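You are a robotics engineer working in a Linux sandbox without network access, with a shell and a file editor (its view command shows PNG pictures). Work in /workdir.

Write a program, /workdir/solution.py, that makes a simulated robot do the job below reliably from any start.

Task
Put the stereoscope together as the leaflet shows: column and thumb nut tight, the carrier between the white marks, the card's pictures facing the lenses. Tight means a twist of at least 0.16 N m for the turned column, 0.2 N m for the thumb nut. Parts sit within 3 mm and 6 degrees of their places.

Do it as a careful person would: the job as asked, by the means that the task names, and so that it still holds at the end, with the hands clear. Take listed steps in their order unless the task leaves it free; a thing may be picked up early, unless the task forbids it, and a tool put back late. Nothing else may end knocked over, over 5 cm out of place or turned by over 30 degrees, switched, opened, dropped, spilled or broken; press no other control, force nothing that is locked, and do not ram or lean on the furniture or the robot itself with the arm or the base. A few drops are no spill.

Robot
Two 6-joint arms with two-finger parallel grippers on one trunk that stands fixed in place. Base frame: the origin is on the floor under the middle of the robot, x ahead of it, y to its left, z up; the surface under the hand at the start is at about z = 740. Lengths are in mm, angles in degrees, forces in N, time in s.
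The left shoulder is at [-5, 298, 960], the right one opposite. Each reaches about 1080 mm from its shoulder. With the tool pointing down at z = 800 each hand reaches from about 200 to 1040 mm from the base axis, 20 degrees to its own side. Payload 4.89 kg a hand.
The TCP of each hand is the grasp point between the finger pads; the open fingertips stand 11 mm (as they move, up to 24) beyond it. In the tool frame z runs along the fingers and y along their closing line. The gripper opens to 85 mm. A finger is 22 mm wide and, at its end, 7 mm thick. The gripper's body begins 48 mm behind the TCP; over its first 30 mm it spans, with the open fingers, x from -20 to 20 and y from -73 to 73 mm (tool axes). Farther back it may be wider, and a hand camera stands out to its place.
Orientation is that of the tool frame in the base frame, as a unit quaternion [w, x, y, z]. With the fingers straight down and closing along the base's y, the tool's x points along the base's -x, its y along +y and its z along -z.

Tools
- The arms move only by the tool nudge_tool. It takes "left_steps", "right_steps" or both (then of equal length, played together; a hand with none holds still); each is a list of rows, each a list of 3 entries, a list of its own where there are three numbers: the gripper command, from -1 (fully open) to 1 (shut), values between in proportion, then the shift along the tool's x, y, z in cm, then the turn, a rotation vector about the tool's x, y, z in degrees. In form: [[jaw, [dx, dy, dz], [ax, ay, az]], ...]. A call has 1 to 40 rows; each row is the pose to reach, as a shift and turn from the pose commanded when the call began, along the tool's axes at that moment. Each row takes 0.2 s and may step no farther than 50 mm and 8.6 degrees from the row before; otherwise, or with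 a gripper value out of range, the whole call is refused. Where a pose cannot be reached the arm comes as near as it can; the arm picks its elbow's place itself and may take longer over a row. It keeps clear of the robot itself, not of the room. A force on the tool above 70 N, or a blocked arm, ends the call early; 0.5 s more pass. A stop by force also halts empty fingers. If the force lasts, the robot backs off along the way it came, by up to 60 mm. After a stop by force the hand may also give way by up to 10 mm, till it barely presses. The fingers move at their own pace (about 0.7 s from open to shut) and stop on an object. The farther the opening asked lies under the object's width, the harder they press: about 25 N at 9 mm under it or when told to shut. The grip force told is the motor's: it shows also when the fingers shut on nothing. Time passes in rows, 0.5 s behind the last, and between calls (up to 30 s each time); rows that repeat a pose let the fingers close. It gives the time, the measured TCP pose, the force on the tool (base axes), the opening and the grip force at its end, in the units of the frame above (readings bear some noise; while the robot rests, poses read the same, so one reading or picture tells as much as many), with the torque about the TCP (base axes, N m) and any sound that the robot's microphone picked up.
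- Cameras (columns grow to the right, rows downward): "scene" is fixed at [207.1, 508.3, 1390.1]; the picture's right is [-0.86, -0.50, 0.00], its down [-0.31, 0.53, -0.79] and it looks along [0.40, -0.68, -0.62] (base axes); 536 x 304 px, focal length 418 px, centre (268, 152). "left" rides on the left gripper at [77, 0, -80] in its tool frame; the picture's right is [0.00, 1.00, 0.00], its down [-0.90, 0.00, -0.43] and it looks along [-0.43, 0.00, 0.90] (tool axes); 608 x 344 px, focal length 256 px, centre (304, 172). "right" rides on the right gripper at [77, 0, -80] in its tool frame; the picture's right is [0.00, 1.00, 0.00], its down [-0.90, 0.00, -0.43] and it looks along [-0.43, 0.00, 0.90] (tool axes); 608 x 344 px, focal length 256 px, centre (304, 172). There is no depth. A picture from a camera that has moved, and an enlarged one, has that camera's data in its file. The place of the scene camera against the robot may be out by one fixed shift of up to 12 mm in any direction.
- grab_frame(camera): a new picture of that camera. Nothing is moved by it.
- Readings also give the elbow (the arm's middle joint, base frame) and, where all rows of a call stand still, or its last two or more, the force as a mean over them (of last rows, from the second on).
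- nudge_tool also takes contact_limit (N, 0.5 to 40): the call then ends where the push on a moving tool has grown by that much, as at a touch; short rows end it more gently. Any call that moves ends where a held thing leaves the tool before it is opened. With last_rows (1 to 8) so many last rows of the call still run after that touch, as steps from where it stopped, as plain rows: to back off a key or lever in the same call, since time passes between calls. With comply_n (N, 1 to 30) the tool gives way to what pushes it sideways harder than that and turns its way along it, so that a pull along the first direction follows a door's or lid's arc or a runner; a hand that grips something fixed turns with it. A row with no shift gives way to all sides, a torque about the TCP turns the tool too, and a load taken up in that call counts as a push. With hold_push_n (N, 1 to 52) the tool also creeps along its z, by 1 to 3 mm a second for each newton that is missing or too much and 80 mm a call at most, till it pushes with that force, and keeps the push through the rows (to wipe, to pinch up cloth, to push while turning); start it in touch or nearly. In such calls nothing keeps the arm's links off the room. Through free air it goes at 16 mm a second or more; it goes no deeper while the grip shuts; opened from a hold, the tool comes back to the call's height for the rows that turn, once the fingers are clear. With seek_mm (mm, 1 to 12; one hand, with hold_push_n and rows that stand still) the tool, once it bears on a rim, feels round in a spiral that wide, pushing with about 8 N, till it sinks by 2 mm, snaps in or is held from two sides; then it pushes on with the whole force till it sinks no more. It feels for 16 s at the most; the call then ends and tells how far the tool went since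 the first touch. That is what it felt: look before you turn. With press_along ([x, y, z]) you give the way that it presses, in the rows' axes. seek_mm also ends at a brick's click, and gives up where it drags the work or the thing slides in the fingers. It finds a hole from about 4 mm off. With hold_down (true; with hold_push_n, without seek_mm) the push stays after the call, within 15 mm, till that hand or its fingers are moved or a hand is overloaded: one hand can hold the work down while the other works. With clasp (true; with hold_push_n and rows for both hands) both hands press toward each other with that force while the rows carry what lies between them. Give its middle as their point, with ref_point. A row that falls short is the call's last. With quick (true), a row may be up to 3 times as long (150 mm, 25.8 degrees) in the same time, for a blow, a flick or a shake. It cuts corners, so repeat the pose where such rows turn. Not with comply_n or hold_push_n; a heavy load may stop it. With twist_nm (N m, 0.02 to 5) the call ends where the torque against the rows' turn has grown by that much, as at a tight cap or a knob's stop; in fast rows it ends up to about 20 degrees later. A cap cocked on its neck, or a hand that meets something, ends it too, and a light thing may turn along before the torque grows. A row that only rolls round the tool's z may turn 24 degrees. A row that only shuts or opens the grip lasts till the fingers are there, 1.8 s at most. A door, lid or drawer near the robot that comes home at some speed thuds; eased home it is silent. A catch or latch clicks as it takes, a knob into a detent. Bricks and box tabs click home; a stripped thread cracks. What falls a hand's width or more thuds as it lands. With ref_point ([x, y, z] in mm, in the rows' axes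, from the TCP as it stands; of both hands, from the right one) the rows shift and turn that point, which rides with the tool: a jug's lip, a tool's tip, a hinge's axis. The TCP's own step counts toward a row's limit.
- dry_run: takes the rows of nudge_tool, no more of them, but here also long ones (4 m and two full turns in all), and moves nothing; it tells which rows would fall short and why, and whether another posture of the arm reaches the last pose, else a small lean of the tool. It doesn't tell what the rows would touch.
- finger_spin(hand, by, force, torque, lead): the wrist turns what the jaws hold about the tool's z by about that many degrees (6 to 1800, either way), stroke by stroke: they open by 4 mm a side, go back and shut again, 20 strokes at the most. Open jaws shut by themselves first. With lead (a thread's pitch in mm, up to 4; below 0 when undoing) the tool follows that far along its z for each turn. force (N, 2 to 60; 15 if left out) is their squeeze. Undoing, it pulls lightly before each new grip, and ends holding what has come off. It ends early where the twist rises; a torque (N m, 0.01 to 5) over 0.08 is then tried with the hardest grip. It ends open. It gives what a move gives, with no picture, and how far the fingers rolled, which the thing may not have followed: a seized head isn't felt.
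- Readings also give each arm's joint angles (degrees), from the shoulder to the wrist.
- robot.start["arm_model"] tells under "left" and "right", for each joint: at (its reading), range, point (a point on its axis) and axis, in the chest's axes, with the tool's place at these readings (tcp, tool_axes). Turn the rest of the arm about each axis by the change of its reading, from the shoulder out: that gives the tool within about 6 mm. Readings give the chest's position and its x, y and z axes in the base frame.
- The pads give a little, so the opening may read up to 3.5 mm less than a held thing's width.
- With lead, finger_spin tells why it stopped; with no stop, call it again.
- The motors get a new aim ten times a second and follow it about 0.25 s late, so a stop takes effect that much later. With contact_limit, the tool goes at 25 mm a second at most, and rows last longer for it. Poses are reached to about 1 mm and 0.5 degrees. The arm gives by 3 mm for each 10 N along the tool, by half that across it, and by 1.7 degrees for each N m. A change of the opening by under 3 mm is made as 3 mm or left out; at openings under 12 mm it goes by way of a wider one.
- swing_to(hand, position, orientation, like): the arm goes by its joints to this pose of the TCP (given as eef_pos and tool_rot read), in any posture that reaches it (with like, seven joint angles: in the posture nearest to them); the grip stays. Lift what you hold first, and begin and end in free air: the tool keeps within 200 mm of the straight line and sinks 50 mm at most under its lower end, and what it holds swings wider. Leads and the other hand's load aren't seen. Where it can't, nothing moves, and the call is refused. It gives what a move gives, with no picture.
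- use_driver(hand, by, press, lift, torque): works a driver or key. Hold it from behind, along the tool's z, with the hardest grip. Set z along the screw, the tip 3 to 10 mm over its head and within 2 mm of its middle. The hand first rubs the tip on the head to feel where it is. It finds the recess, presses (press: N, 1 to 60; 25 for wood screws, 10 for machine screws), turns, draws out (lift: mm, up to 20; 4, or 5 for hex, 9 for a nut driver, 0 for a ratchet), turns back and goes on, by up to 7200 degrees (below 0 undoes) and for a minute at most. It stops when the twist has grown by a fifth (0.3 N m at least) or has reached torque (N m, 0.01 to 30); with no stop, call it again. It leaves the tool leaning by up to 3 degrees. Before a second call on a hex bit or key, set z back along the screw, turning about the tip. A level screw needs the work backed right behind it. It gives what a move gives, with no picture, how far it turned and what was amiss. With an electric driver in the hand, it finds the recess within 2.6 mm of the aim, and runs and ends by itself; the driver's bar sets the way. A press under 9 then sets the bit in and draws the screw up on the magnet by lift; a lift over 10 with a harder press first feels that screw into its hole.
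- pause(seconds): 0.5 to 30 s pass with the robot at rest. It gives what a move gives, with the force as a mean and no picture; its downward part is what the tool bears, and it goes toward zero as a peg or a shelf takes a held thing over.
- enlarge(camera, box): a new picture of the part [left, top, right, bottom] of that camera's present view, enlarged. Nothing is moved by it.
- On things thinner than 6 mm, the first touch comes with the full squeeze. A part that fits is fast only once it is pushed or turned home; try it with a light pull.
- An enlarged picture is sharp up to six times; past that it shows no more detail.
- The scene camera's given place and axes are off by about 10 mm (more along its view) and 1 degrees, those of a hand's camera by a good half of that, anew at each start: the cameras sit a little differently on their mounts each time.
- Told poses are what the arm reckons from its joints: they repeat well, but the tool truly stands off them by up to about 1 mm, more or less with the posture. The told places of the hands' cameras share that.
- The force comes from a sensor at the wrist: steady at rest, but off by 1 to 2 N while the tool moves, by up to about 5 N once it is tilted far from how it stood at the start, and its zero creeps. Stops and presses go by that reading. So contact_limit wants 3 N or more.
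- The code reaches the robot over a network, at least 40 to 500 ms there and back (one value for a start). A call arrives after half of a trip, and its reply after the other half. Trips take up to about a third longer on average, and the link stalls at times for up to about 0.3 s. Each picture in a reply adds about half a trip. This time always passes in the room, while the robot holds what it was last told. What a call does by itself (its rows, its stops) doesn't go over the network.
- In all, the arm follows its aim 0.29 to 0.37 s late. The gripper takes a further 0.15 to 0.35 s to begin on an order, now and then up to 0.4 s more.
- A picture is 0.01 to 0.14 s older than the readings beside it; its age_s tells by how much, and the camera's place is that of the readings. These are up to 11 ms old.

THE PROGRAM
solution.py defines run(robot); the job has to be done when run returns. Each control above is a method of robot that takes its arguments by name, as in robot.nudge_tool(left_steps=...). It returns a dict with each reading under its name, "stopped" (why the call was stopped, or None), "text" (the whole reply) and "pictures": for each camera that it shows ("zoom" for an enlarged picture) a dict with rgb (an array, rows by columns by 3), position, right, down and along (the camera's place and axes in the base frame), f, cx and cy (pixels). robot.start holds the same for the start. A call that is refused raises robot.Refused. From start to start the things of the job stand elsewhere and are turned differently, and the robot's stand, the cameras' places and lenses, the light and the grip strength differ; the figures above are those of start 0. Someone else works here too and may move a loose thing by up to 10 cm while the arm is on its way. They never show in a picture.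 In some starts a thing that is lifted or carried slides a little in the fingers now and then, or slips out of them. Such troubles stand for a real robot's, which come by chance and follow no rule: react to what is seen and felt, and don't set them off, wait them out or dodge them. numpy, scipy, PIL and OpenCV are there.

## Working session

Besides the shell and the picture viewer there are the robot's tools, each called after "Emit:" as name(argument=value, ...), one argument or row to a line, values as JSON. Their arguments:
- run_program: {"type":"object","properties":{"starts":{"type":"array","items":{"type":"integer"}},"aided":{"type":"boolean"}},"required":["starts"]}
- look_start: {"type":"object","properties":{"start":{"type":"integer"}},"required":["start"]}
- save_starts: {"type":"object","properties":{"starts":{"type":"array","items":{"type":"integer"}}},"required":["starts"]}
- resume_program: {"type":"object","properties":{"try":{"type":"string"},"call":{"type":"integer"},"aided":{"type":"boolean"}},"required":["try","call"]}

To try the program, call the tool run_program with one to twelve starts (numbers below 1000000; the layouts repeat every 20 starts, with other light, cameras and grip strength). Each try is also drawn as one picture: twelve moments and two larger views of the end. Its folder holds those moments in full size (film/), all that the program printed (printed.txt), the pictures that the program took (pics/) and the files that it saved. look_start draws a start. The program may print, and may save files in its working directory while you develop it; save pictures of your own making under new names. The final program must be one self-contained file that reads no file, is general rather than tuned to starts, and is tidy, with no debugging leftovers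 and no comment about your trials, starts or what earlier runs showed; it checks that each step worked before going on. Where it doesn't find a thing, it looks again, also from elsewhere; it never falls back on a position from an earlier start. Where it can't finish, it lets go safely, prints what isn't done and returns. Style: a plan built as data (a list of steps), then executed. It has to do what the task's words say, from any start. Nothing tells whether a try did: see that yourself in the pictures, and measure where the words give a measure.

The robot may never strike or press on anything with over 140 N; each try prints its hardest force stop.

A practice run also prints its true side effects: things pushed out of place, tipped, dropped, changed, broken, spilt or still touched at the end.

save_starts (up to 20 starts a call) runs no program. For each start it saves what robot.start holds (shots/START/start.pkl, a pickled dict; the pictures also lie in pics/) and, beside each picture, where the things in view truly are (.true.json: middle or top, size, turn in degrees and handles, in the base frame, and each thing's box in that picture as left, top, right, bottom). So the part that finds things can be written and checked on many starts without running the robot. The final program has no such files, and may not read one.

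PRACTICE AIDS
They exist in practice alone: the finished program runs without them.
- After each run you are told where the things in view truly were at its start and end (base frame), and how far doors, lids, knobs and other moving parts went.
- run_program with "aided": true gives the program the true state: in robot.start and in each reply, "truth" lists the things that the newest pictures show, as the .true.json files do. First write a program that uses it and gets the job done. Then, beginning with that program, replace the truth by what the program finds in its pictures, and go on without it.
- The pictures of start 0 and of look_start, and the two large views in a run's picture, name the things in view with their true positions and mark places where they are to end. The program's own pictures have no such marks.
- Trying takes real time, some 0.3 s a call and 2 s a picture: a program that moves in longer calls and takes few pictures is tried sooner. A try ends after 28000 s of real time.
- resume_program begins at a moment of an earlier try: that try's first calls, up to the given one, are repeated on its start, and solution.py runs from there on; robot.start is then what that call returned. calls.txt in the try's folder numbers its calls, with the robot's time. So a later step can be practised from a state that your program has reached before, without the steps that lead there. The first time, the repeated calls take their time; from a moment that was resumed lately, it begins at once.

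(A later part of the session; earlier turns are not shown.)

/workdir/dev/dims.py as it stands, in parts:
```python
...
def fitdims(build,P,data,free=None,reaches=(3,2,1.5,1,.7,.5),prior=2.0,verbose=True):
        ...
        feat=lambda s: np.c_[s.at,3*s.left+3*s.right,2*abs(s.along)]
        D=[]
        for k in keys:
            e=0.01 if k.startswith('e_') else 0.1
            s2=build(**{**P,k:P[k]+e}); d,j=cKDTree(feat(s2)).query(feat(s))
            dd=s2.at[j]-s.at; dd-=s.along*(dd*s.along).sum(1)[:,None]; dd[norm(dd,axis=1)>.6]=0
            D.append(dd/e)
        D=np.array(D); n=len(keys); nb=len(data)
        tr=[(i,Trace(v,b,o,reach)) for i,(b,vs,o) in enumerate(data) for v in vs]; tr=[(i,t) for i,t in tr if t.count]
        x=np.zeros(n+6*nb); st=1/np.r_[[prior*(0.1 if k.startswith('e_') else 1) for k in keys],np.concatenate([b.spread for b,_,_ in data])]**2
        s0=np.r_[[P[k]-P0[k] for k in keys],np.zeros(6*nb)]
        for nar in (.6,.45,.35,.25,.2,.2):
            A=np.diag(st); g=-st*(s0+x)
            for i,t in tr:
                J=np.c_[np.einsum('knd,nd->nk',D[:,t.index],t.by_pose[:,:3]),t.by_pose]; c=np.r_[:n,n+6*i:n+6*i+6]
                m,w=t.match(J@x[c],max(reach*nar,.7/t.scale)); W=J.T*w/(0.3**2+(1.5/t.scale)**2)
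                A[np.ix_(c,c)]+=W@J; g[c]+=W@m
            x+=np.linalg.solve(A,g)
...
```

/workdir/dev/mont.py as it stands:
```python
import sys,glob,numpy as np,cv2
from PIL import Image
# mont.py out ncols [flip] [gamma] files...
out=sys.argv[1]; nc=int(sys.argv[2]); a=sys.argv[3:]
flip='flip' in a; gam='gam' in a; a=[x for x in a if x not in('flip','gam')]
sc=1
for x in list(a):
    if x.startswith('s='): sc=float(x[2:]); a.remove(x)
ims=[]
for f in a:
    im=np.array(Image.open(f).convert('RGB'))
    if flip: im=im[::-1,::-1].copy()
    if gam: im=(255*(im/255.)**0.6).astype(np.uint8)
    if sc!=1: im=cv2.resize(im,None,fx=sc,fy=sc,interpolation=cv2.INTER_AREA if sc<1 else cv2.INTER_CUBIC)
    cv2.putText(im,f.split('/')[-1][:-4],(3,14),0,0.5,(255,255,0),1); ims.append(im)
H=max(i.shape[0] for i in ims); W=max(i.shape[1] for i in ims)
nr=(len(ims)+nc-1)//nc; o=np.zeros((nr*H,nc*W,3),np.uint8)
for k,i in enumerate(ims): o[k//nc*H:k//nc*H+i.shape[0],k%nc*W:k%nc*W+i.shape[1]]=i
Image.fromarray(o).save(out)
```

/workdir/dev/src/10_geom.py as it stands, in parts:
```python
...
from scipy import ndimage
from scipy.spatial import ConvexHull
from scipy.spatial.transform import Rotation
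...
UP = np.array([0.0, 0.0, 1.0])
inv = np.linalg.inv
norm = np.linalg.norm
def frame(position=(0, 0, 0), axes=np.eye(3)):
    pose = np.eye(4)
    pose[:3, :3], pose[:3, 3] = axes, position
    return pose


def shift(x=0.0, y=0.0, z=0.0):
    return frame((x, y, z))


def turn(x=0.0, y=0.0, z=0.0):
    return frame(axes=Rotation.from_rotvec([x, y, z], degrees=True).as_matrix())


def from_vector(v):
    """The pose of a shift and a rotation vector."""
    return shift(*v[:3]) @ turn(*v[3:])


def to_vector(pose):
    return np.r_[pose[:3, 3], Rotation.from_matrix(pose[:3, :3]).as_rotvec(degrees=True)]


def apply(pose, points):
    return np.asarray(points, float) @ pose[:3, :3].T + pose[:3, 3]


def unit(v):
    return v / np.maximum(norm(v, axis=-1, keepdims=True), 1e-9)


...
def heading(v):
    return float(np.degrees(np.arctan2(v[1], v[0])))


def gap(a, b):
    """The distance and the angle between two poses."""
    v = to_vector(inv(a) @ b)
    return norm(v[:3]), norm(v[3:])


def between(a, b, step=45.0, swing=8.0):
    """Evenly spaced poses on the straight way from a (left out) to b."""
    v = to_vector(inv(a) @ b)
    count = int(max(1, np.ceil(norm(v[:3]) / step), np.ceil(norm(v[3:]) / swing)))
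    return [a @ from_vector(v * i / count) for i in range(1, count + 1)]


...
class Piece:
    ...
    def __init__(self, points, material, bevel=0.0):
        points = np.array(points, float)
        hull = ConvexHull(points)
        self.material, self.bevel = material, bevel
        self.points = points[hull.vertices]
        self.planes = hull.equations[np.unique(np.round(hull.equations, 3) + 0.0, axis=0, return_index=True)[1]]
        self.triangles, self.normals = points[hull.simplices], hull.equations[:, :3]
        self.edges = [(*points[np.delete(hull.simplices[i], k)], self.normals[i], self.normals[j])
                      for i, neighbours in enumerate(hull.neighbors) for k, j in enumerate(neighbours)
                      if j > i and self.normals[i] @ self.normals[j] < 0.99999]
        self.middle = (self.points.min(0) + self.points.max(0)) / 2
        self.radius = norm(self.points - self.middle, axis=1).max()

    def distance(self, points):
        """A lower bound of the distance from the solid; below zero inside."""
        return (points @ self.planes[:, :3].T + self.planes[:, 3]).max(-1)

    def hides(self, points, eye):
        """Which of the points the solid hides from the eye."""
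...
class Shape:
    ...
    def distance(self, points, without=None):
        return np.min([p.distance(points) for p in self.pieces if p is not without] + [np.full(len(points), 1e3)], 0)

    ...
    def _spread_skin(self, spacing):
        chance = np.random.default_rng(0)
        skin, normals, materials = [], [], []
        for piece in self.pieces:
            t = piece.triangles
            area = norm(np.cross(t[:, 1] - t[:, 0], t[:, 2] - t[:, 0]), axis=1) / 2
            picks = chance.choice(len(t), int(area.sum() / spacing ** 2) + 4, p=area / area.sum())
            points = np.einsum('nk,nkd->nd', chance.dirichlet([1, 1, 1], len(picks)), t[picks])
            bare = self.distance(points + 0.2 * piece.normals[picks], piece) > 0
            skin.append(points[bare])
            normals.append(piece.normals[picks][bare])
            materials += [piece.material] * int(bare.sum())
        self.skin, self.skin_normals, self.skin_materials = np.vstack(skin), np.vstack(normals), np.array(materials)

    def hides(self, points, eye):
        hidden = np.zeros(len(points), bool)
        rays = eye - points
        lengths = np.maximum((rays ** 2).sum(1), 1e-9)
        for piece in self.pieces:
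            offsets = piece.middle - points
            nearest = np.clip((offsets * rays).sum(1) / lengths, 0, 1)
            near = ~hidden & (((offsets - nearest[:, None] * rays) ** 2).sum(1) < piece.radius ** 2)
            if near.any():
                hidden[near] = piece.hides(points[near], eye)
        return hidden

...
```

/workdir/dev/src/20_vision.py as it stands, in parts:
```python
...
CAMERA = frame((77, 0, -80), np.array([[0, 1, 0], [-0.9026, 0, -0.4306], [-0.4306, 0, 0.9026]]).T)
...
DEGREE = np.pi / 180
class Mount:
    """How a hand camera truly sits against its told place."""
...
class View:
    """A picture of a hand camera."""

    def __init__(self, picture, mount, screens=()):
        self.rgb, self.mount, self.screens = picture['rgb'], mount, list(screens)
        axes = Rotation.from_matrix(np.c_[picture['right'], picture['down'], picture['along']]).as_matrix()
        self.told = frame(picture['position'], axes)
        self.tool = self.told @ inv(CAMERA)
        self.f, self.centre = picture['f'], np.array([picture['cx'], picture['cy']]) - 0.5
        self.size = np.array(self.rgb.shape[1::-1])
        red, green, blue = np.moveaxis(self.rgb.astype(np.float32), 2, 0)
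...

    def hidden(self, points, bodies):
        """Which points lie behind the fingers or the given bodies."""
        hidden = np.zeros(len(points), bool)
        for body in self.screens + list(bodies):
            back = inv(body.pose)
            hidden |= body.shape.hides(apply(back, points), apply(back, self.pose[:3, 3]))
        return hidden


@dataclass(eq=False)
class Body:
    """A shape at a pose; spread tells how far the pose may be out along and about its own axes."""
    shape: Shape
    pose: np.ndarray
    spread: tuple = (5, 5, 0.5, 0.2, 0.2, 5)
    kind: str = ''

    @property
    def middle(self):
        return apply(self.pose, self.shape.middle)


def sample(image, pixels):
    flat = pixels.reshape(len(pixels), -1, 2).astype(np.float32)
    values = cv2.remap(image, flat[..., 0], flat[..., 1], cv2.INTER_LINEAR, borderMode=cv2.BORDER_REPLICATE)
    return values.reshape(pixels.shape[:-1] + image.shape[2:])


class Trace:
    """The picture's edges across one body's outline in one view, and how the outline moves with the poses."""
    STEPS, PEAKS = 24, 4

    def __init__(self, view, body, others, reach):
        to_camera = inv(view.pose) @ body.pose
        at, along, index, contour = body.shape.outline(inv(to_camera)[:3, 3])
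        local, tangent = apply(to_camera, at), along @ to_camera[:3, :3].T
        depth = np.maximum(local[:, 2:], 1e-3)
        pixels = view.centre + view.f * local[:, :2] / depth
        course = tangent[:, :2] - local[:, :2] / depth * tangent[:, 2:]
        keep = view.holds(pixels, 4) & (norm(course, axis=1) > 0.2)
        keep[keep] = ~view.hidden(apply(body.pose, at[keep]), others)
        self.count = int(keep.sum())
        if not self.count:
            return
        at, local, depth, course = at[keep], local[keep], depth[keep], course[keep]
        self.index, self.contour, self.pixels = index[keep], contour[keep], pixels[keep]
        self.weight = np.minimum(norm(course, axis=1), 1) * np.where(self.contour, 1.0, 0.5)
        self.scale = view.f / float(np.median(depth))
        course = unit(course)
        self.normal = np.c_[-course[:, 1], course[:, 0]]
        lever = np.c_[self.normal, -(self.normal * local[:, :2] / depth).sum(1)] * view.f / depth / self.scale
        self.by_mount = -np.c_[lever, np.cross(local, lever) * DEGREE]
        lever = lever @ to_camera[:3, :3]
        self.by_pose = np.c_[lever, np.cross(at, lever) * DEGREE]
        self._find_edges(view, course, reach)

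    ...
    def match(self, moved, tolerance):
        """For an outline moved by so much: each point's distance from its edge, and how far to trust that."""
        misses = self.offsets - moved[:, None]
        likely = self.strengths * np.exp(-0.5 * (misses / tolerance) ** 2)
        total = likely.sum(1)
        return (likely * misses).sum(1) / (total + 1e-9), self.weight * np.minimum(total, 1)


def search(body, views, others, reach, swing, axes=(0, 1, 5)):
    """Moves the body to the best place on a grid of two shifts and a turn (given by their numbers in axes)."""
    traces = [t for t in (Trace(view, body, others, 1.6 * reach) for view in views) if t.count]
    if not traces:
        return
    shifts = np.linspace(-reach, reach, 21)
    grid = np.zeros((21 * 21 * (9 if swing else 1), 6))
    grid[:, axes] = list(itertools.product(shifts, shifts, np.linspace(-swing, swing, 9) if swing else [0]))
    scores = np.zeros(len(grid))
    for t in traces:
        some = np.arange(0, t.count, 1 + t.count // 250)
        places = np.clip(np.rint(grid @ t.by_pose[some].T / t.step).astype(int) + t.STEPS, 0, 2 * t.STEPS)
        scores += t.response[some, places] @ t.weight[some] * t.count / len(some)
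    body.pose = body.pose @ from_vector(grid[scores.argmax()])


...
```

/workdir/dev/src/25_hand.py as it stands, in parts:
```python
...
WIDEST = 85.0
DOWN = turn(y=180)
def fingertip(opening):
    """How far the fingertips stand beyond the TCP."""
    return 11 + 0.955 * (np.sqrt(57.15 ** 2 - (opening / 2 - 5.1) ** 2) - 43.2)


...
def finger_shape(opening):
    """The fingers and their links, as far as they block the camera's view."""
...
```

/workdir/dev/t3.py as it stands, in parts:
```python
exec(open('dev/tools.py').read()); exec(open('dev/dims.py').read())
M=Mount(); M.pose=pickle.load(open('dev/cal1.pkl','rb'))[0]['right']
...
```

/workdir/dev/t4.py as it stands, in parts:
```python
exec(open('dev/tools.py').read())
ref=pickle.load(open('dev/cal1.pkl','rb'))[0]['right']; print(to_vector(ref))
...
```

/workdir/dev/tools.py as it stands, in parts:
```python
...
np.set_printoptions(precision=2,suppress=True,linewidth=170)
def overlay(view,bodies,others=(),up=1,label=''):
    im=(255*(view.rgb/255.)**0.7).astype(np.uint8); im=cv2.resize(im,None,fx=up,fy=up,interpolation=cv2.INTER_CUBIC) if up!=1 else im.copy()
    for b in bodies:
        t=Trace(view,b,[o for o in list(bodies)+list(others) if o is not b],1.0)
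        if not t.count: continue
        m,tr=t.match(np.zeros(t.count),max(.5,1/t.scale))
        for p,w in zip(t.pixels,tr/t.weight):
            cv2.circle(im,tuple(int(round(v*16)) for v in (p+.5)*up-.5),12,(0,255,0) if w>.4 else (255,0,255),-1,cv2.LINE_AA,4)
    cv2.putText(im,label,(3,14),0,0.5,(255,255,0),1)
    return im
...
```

```bash
cd /workdir; python3 - <<'E'
s=open('dev/src/20_vision.py').read()
s=s.replace('''    """A picture of a hand camera."""
''','''    """A picture of a hand camera; screens are the bodies that may hide something in it."""
''')
s=s.replace('''    def hidden(self, points, bodies):
        """Which points lie behind the fingers or the given bodies."""
        hidden = np.zeros(len(points), bool)
        for body in self.screens + list(bodies):
            back = inv(body.pose)
            hidden |= body.shape.hides(apply(back, points), apply(back, self.pose[:3, 3]))
        return hidden
''','''    def hidden(self, points, owner=None):
        return hidden(points, self.pose[:3, 3], [body for body in self.screens if body is not owner])
''')
s=s.replace('''@dataclass(eq=False)
class Body:
    """A shape at a pose; spread tells how far the pose may be out along and about its own axes."""
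    shape: Shape
    pose: np.ndarray
    spread: tuple = (5, 5, 0.5, 0.2, 0.2, 5)
    kind: str = ''

    @property
    def middle(self):
        return apply(self.pose, self.shape.middle)


''','')
s=s.replace("def __init__(self, view, body, others, reach):","def __init__(self, view, body, reach):").replace("apply(body.pose, at[keep]), others)","apply(body.pose, at[keep]), body)")
a=s.index('def search(');
s=s[:a]+'''def outer(spread, axes):
    """The stiffness that holds a pose within a spread, which is given along and about other axes than its own."""
    change = np.zeros((6, 6))
    change[:3, :3] = change[3:, 3:] = axes[:3, :3]
    change[:3, 3:] = np.cross(axes[:3, 3], axes[:3, :3].T).T * DEGREE
    return change.T @ np.diag(1 / np.array(spread, float) ** 2) @ change


@dataclass
class Guess:
    """A body to be fitted to its views. It lies within spread of its present pose, along and about the given axes."""
    body: Body
    views: list
    spread: tuple
    axes: np.ndarray = None

    def __post_init__(self):
        self.pose = self.body.pose.copy()
        self.axes = frame(self.body.middle) if self.axes is None else self.axes
        self.stiffness = outer(self.spread, inv(self.axes) @ self.pose)

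    def search(self, reach, swing, freedoms=(0, 1, 5)):
        """Moves the body to the best place on a grid of two shifts and a turn, numbered as in spread."""
        traces = [t for t in (Trace(view, self.body, 1.6 * reach) for view in self.views) if t.count]
        shifts = np.linspace(-reach, reach, 21)
        swings = np.linspace(-swing, swing, 11) if swing else [0]
        grid = np.zeros((21 * 21 * len(swings), 6))
        grid[:, freedoms] = list(itertools.product(shifts, shifts, swings))
        axes = inv(self.body.pose) @ self.axes
        turns = grid[:, 3:] @ axes[:3, :3].T
        moves = np.c_[grid[:, :3] @ axes[:3, :3].T + np.cross(axes[:3, 3], turns) * DEGREE, turns]
        scores = -1e-6 * (grid ** 2).sum(1)
        for t in traces:
            some = np.arange(0, t.count, 1 + t.count // 200)
            places = np.clip(np.rint(moves @ t.by_pose[some].T / t.step).astype(int) + t.STEPS, 0, 2 * t.STEPS)
            scores += t.response[some, places] @ t.weight[some] * t.count / len(some)
        self.body.pose = self.body.pose @ axes @ from_vector(grid[scores.argmax()]) @ inv(axes)


def fit(guesses, reaches=(3.0, 1.5, 1.0), mount=None):
    """Fits bodies, and a camera's mount if one is given, to the edges in their views.

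    Returns for each body the share of its outline that lies on edges.
    """
    free = [g.body for g in guesses] + ([mount] if mount else [])
    priors = [g.pose for g in guesses] + ([np.eye(4)] if mount else [])
    stiffness = block_diag(*[g.stiffness for g in guesses], *([np.diag(mount.SPREAD ** -2)] if mount else []))
    for reach in reaches:
        traces = [(k, Trace(view, g.body, reach)) for k, g in enumerate(guesses) for view in g.views]
        traces = [(k, t) for k, t in traces if t.count]
        strain = np.concatenate([to_vector(inv(prior) @ thing.pose) for prior, thing in zip(priors, free)])
        change = np.zeros(len(strain))
        for narrowing in (0.6, 0.45, 0.35, 0.25, 0.2, 0.2):
            matrix, pull = stiffness.copy(), -stiffness @ (strain + change)
            for k, t in traces:
                columns = np.r_[6 * k:6 * k + 6, 6 * len(guesses):len(strain)]
                slopes = np.c_[t.by_pose, t.by_mount] if mount else t.by_pose
                misses, trust = t.match(slopes @ change[columns], max(reach * narrowing, 0.7 / t.scale))
                weighed = slopes.T * trust / (0.6 ** 2 + (1.5 / t.scale) ** 2)
                matrix[np.ix_(columns, columns)] += weighed @ slopes
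                pull[columns] += weighed @ misses
            change += np.linalg.solve(matrix, pull)
        for k, thing in enumerate(free):
            thing.pose = thing.pose @ from_vector(change[6 * k:6 * k + 6])
    return [edge_share(g.body, g.views) for g in guesses]


def edge_share(body, views):
    """The share of a body's visible outline that lies on edges of the pictures."""
    traces = [t for t in (Trace(view, body, 1.0) for view in views) if t.count]
    found = sum(t.match(np.zeros(t.count), max(0.5, 1.0 / t.scale))[1].sum() for t in traces)
    return float(found / (sum(t.weight.sum() for t in traces) + 5))


'''
open('dev/src/20_vision.py','w').write(s)
s=open('dev/src/10_geom.py').read()
s=s.replace("from scipy.spatial import ConvexHull","from scipy.linalg import block_diag\nfrom scipy.spatial import ConvexHull")
s+='''@dataclass(eq=False)
class Body:
    """A shape at a pose."""
    shape: Shape
    pose: np.ndarray
    kind: str = ''

    @property
    def middle(self):
        return apply(self.pose, self.shape.middle)

    def clearance(self, balls):
        """The least distance from balls (rows of x, y, z, radius), as far as it is under 40 mm."""
        points, radii, least = apply(inv(self.pose), balls[:, :3]), balls[:, 3], 40.0
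        near = norm(np.clip(points, self.shape.low, self.shape.high) - points, axis=1) - radii < least
        points, radii = points[near], radii[near]
        for piece in self.shape.pieces if len(points) else ():
            boxed = norm(np.clip(points, piece.low, piece.high) - points, axis=1) - radii
            near = boxed < least
            if near.any():
                least = min(least, np.maximum(piece.distance(points[near]) - radii[near], boxed[near]).min())
        return least


def hidden(points, eye, screens):
    """Which of the points the bodies hide from the eye."""
    covered = np.zeros(len(points), bool)
    for body in screens:
        back = inv(body.pose)
        covered |= body.shape.hides(apply(back, points), apply(back, eye))
    return covered


'''
s=s.replace('''        self.middle = (self.points.min(0) + self.points.max(0)) / 2
''','''        self.low, self.high = self.points.min(0), self.points.max(0)
        self.middle = (self.low + self.high) / 2
''')
s=s.replace('''        for piece in self.pieces:
            offsets = piece.middle - points
            nearest = np.clip((offsets * rays).sum(1) / lengths, 0, 1)
            near = ~hidden & (((offsets - nearest[:, None] * rays) ** 2).sum(1) < piece.radius ** 2)
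            if near.any():
                hidden[near] = piece.hides(points[near], eye)
        return hidden
''','''
        def passing(thing):
            offsets = thing.middle - points
            nearest = np.clip((offsets * rays).sum(1) / lengths, 0, 1)
            return ((offsets - nearest[:, None] * rays) ** 2).sum(1) < thing.radius ** 2

        for piece in self.pieces if passing(self).any() else ():
            near = ~covered & passing(piece)
            if near.any():
                covered[near] = piece.hides(points[near], eye)
        return covered
''').replace('''        hidden = np.zeros(len(points), bool)
        rays''','''        covered = np.zeros(len(points), bool)
        rays''')
open('dev/src/10_geom.py','w').write(s)
s=open('dev/tools.py').read()
s=s.replace("t=Trace(view,b,[o for o in list(bodies)+list(others) if o is not b],1.0)","t=Trace(view,b,1.0)").replace("def overlay(view,bodies,others=(),up=1","def overlay(view,bodies,up=1")
open('dev/tools.py','w').write(s)
s=open('dev/dims.py').read()
s=s.replace("Trace(v,b,o,reach)","Trace(v,b,reach)").replace("b.spread for b,_,_ in data","o for b,_,o in data")
open('dev/dims.py','w').write(s)
E
cat >> dev/src/25_hand.py <<'E'
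def row_of_balls(a, b, radius, count):
    return np.c_[np.linspace(a, b, count), np.full(count, radius)]


@functools.cache
def hand_balls(opening):
    """Balls (x, y, z, radius) in the tool frame that cover the gripper and its camera."""
    half, tip = opening / 2, fingertip(opening)
    knuckle = (half + 26, tip - 44)
    rows = [row_of_balls((x, half + y, tip - (1 if abs(x) < 9 else 2)), (x, half + y, tip - 36), 1, 11)
            for x in (-10, -7, -3.5, 0, 3.5, 7, 10) for y in (1, 6)]
    rows += [row_of_balls((x, half + 10, tip - 9), (x, half + 10, tip - 37), 4, 6) for x in (-3.5, 3.5)]
    rows += [row_of_balls((x, half + 8, tip - 43), (x, *knuckle), 7, 3) for x in (-8, 0, 8)]
    rows += [row_of_balls((x, *knuckle), (x, 60 + opening / 20, -64), 8, 5) for x in (-7, 7)]
    rows += [row_of_balls((x, half + 8, tip - 46), (x, 13, -75), 7, 5) for x in (-13, 0, 13)]
    rows += [[(0, 0, -63, 15), (0, 18, -63, 15), (0, 25, -85, 20), (0, 50, -78, 14), (-40, 12, -90, 20),
              (-40, 12, -110, 20), (90, 5, -92, 22), (62, 0, -110, 12), (0, 0, -135, 45), (0, 0, -175, 45)]]
    balls = np.vstack(rows)
    return np.vstack([balls, balls * (1, -1, 1, 1)])


def placed(pose, balls):
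    return np.c_[apply(pose, balls[:, :3]), balls[:, 3]]


class Trouble(Exception):
    """A step did not go as it should."""


class Link:
    """The robot and its newest readings."""

    def __init__(self, robot):
        self.robot, self.readings = robot, dict(robot.start)

    def call(self, control, **arguments):
        try:
            reply = getattr(self.robot, control)(**arguments)
        except self.robot.Refused as refusal:
            raise Trouble(f'{control} was refused: {refusal}') from refusal
        self.readings.update(reply)
        return reply


class Arm:
    """One arm with its gripper and its camera."""
    UPPER, FORE, SIDEWAYS, WRIST, TOOL = 425.0, 392.2, 134.0, 100.0, 242.0
    ROLL = 168.0

    def __init__(self, link, side):
        self.link, self.side, self.mount = link, side, Mount()
        self.mirror = np.array([1, -1 if side == 'left' else 1, 1])
        self.base = np.add(link.readings['chest position'], link.readings['arm_model'][side]['point'][0])
        self.aim = WIDEST
        self.held, self.grip = None, np.eye(4)

    @property
    def pose(self):
        w, x, y, z = self.link.readings[self.side + '_tool_rot']
        return frame(self.link.readings[self.side + '_eef_pos'], Rotation.from_quat([x, y, z, w]).as_matrix())

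    @property
    def opening(self):
        return float(np.clip(self.link.readings[self.side + '_opening'], 0, WIDEST + 0.5))

    @property
    def force(self):
        return np.array(self.link.readings[self.side + '_wrist_force'])

    def _wrist(self, position, z):
        """The wrist's middle, the normal of the arm's plane and the last link but one, as on a right arm."""
        z = z * self.mirror
        wrist = (position - self.base) * self.mirror - self.TOOL * z
        bearing = np.arctan2(wrist[1], wrist[0]) - np.arcsin(self.SIDEWAYS / max(norm(wrist[:2]), self.SIDEWAYS))
        inward = np.array([-np.sin(bearing), np.cos(bearing), 0])
        return wrist, inward, unit(np.cross(z, inward))

    def roll(self, pose):
        """The last joint's angle at a pose."""
        link = self._wrist(pose[:3, 3], pose[:3, 2])[2]
        x, z = pose[:3, 0] * self.mirror, pose[:3, 2] * self.mirror
        return float(np.degrees(np.arctan2(np.cross(-link, x) @ z, -link @ x)))

    def rolled(self, position, z, roll):
        """The pose with that position, tool axis and angle of the last joint."""
        link = self._wrist(position, z)[2]
        x = -(link * np.cos(roll * DEGREE) + np.cross(z * self.mirror, link) * np.sin(roll * DEGREE)) * self.mirror
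        return frame(position, np.c_[x, np.cross(z, x), z])

    def links(self, pose):
        """Balls that cover the arm at a pose, or None where the pose is beyond its joints."""
        wrist, inward, link = self._wrist(pose[:3, 3], pose[:3, 2])
        z, ahead = pose[:3, 2] * self.mirror, np.cross(inward, UP)
        joint = wrist - self.WRIST * link - (self.SIDEWAYS - 7) * inward
        along, span = joint @ ahead, np.hypot(joint @ ahead, joint[2])
        if not (240 < span < 806 and along > 130 and abs(z @ inward) < 0.94 and abs(self.roll(pose)) < self.ROLL):
            return None
        lean = np.arctan2(along, joint[2]) - np.arccos(
            (self.UPPER ** 2 + span ** 2 - self.FORE ** 2) / (2 * self.UPPER * span))
        elbow = self.UPPER * (np.sin(lean) * ahead + np.cos(lean) * UP) + 7 * inward
        if not -55 < heading((link @ ahead, link[2])) + heading((joint[2] - elbow[2], along - elbow @ ahead)) < 200:
            return None
        balls = np.vstack([row_of_balls(138 * inward, elbow + 131 * inward, 60, 7),
                           row_of_balls(elbow, elbow + 65 * inward, 62, 2), row_of_balls(elbow, joint, 46, 8),
                           row_of_balls(joint - 8 * inward, joint + 127 * inward - 15 * link, 50, 4),
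                           row_of_balls(wrist - 55 * link, wrist, 48, 2),
                           row_of_balls(wrist - 15 * z, wrist + 45 * z, 50, 2)])
        return np.c_[balls[:, :3] * self.mirror + self.base, balls[:, 3]]

    def swing(self, a, b, step=44.0, swing=7.0):
        """Poses from a (left out) to b along a line, on which the last joint turns evenly."""
        rolls = self.roll(a), self.roll(b)
        rough = norm(b[:3, 3] - a[:3, 3]) / step, abs(rolls[1] - rolls[0]) / swing, gap(a, b)[1] / swing
        for count in itertools.count(int(max(1, *np.ceil(rough)))):
            shares = np.arange(1, count + 1) / count
            poses = [self.rolled(a[:3, 3] + (b[:3, 3] - a[:3, 3]) * s, unit(a[:3, 2] + (b[:3, 2] - a[:3, 2]) * s),
                                 rolls[0] + (rolls[1] - rolls[0]) * s) for s in shares]
            if count > 150 or all(gap(p, q)[1] < swing + 1 for p, q in zip([a] + poses, poses)):
                return poses

    def play(self, poses, opening=None, **options):
        """Takes the tool through the poses, one to a row; returns the last reply."""
        self.aim = self.aim if opening is None else float(np.clip(opening, 0, WIDEST))
        origin, poses = self.pose, list(poses)
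        while True:
            moves = [to_vector(inv(origin) @ pose) for pose in poses[:40]]
            moves = list(itertools.takewhile(lambda v: norm(v[3:]) < 165, moves))
            rows = [[1 - 2 * self.aim / WIDEST, (v[:3] / 10).tolist(), v[3:].tolist()] for v in moves]
            reply = self.link.call('nudge_tool', **{self.side + '_steps': rows}, **options)
            origin, poses = poses[len(rows) - 1], poses[len(rows):]
            if reply['stopped'] or not poses:
                return reply

    def slide(self, goal, step=20.0, rest=1, **options):
        """Moves straight to a pose nearby."""
        return self.play(between(self.pose, goal, step, 5.0) + [goal] * rest, **options)

    def set_fingers(self, opening):
        return self.play([self.pose], opening)

    def picture(self, screens, points=None):
        """A new view, enlarged to the given points if there are any."""
        if points is None:
            picture = self.link.call('grab_frame', camera=self.side)['pictures'][self.side]
        else:
            picture = self.link.call('enlarge', camera=self.side, box=self._window(points))['pictures']['zoom']
        view = View(picture, self.mount, screens)
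        view.screens.append(Body(finger_shape(round(self.opening)), view.tool))
        return view

    def _window(self, points):
        whole = self.link.robot.start['pictures'][self.side]
        size = np.array(whole['rgb'].shape[1::-1])
        local = apply(inv(self.pose @ CAMERA @ self.mount.pose), points)
        pixels = np.clip((whole['cx'], whole['cy']) + whole['f'] * local[:, :2] / np.maximum(local[:, 2:], 20), 0, size)
        half = size / 2 * np.clip(((np.ptp(pixels, axis=0) + 8) / size).max(), 1 / 6, 0.9)
        middle = np.clip((pixels.min(0) + pixels.max(0)) / 2, half, size - half)
        return np.rint(np.r_[middle - half, middle + half]).astype(int).tolist()


E
cat > dev/e2.py <<'E'
import pickle
def run(robot):
    link=Link(robot); A={s:Arm(link,s) for s in ('left','right')}
    out={'start':robot.start,'cal':{'left':[],'right':[]},'survey':[]}
    def raw(a,box=None):
        r=link.call('enlarge',camera=a.side,box=box)['pictures']['zoom'] if box else link.call('grab_frame',camera=a.side)['pictures'][a.side]
        return dict(r,side=a.side,opening=a.opening,other=A['left' if a.side=='right' else 'right'].pose,truth=link.readings.get('truth'))
    def go(a,p,tilt=0,yaw=0):
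        g=shift(*p)@turn(z=yaw)@DOWN@turn(y=tilt); w=a.swing(a.pose,g)
        assert all(a.links(q) is not None for q in w),p
        r=a.play(w+[g]); 
        if r['stopped'] or gap(a.pose,g)[0]>3: print('short',p,r['stopped'],gap(a.pose,g))
        if abs(a.roll(a.pose)-link.readings[a.side+'_joint angles'][6])>1: print('roll',a.roll(a.pose),link.readings[a.side+'_joint angles'])
    L,R=A['left'],A['right']
    go(L,(450,380,1100)); go(R,(430,-330,1090))
    for o in (25,50,85):
        R.set_fingers(o); out['cal']['right'].append(raw(R,[304-177,145,304+177,344]))
    for p,t in (((430,-330,1090),0),((720,-330,1090),12),((720,-60,1090),12),((430,-60,1090),0)):
        go(R,p,t); out['survey'].append(raw(R))
    go(R,(430,-330,1090)); go(L,(430,130,1090))
    for o in (25,50,85):
        L.set_fingers(o); out['cal']['left'].append(raw(L,[304-177,145,304+177,344]))
    for p,t in (((430,130,1090),0),((720,130,1090),12)):
        go(L,p,t); out['survey'].append(raw(L))
    pickle.dump(out,open('survey.pkl','wb'))
E
cat dev/src/[0-9]*.py dev/e2.py > solution.py; python3 -c "
import time;t=time.time()
import solution; print(time.time()-t)"
```

```text
1.1584038734436035
```

Emit:
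run_program(
  starts=[0,1],
  aided=true,
)

```text
start 0: the program ran to its end; ended at 39 s after 28 calls; force stops 0; side effects: none; picture: runs/007_start0/film.png
truly, at the start (base frame, mm): iron foot middle [546.0, -131.0, 759.0], turned -17.0 degrees; slide rail middle [773.0, -330.0, 751.0], turned 94.0 degrees; eye hood middle [465.0, 4.0, 771.0], turned -102.0 degrees; lens board middle [716.0, 164.0, 777.0], turned -14.0 degrees; framed lens middle [634.0, -351.0, 779.0], turned -4.0 degrees; framed lens middle [629.0, -441.0, 779.0], turned -4.0 degrees; dividing fin middle [509.0, 150.0, 770.0], turned 17.0 degrees; card carrier middle [732.0, -47.0, 769.0], turned 130.0 degrees; stereo card middle [702.0, -400.0, 790.0], turned -4.0 degrees; turned column middle [522.0, -286.0, 756.0], turned -145.0 degrees; thumb nut middle [561.0, -418.0, 747.0], turned -113.0 degrees; slotted holder middle [667.0, -398.0, 748.0], turned -94.0 degrees
truly, at the end (base frame, mm): iron foot middle [546.0, -131.0, 759.0], turned -17.0 degrees; slide rail middle [773.0, -330.0, 751.0], turned 94.0 degrees; eye hood middle [465.0, 4.0, 771.0], turned -102.0 degrees; lens board middle [716.0, 164.0, 777.0], turned -14.0 degrees; framed lens middle [634.0, -351.0, 779.0], turned -4.0 degrees; framed lens middle [629.0, -441.0, 779.0], turned -4.0 degrees; dividing fin middle [509.0, 150.0, 770.0], turned 17.0 degrees; card carrier middle [732.0, -47.0, 769.0], turned 130.0 degrees; stereo card middle [702.0, -400.0, 790.0], turned -4.0 degrees; turned column middle [522.0, -286.0, 756.0], turned -145.0 degrees; thumb nut middle [561.0, -418.0, 747.0], turned -113.0 degrees; corroded wheel middle [705.0, 325.0, 764.0], turned -90.0 degrees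; peg board middle [630.0, 325.0, 752.0], turned -90.0 degrees; new wheel middle [555.0, 325.0, 764.0], turned -90.0 degrees; slotted holder middle [667.0, -398.0, 748.0], turned -94.0 degrees

start 1: the program ran to its end; ended at 40 s after 28 calls; force stops 0; side effects: none; picture: runs/007_start1/film.png
truly, at the start (base frame, mm): iron foot middle [572.0, -172.0, 759.0], turned -26.0 degrees; slide rail middle [912.0, -205.0, 751.0], turned -90.0 degrees; eye hood middle [574.0, 179.0, 771.0], turned 109.0 degrees; lens board middle [798.0, -88.0, 777.0], turned -51.0 degrees; framed lens middle [737.0, -399.0, 779.0], turned -11.0 degrees; framed lens middle [719.0, -487.0, 779.0], turned -11.0 degrees; dividing fin middle [748.0, -218.0, 770.0], turned 87.0 degrees; card carrier middle [827.0, 80.0, 769.0], turned -27.0 degrees; stereo card middle [797.0, -457.0, 790.0], turned -11.0 degrees; turned column middle [632.0, -306.0, 799.0], turned -74.0 degrees; thumb nut middle [534.0, -302.0, 747.0], turned -98.0 degrees; new wheel middle [655.0, 325.0, 764.0], turned -90.0 degrees; peg board middle [730.0, 325.0, 752.0], turned -90.0 degrees; corroded wheel middle [805.0, 325.0, 764.0], turned -90.0 degrees
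truly, at the end (base frame, mm): iron foot middle [572.0, -172.0, 759.0], turned -26.0 degrees; slide rail middle [912.0, -205.0, 751.0], turned -90.0 degrees; eye hood middle [574.0, 179.0, 771.0], turned 109.0 degrees; lens board middle [798.0, -88.0, 777.0], turned -51.0 degrees; framed lens middle [737.0, -399.0, 779.0], turned -11.0 degrees; framed lens middle [719.0, -487.0, 779.0], turned -11.0 degrees; dividing fin middle [748.0, -218.0, 770.0], turned 87.0 degrees; card carrier middle [827.0, 80.0, 769.0], turned -27.0 degrees; stereo card middle [797.0, -457.0, 790.0], turned -11.0 degrees; turned column middle [632.0, -306.0, 799.0], turned -74.0 degrees; thumb nut middle [534.0, -302.0, 747.0], turned -98.0 degrees; new wheel middle [655.0, 325.0, 764.0], turned -90.0 degrees; corroded wheel middle [805.0, 325.0, 764.0], turned -90.0 degrees; peg board middle [730.0, 325.0, 752.0], turned -90.0 degrees
```

```bash
cd /workdir; d=$(ls -d runs/*_start1 | tail -1); python3 dev/mont.py dev/t.png 3 flip $(ls $d/pics/0*_{right,left}.png | grep -v 000_)
```

```text
(no output)
```

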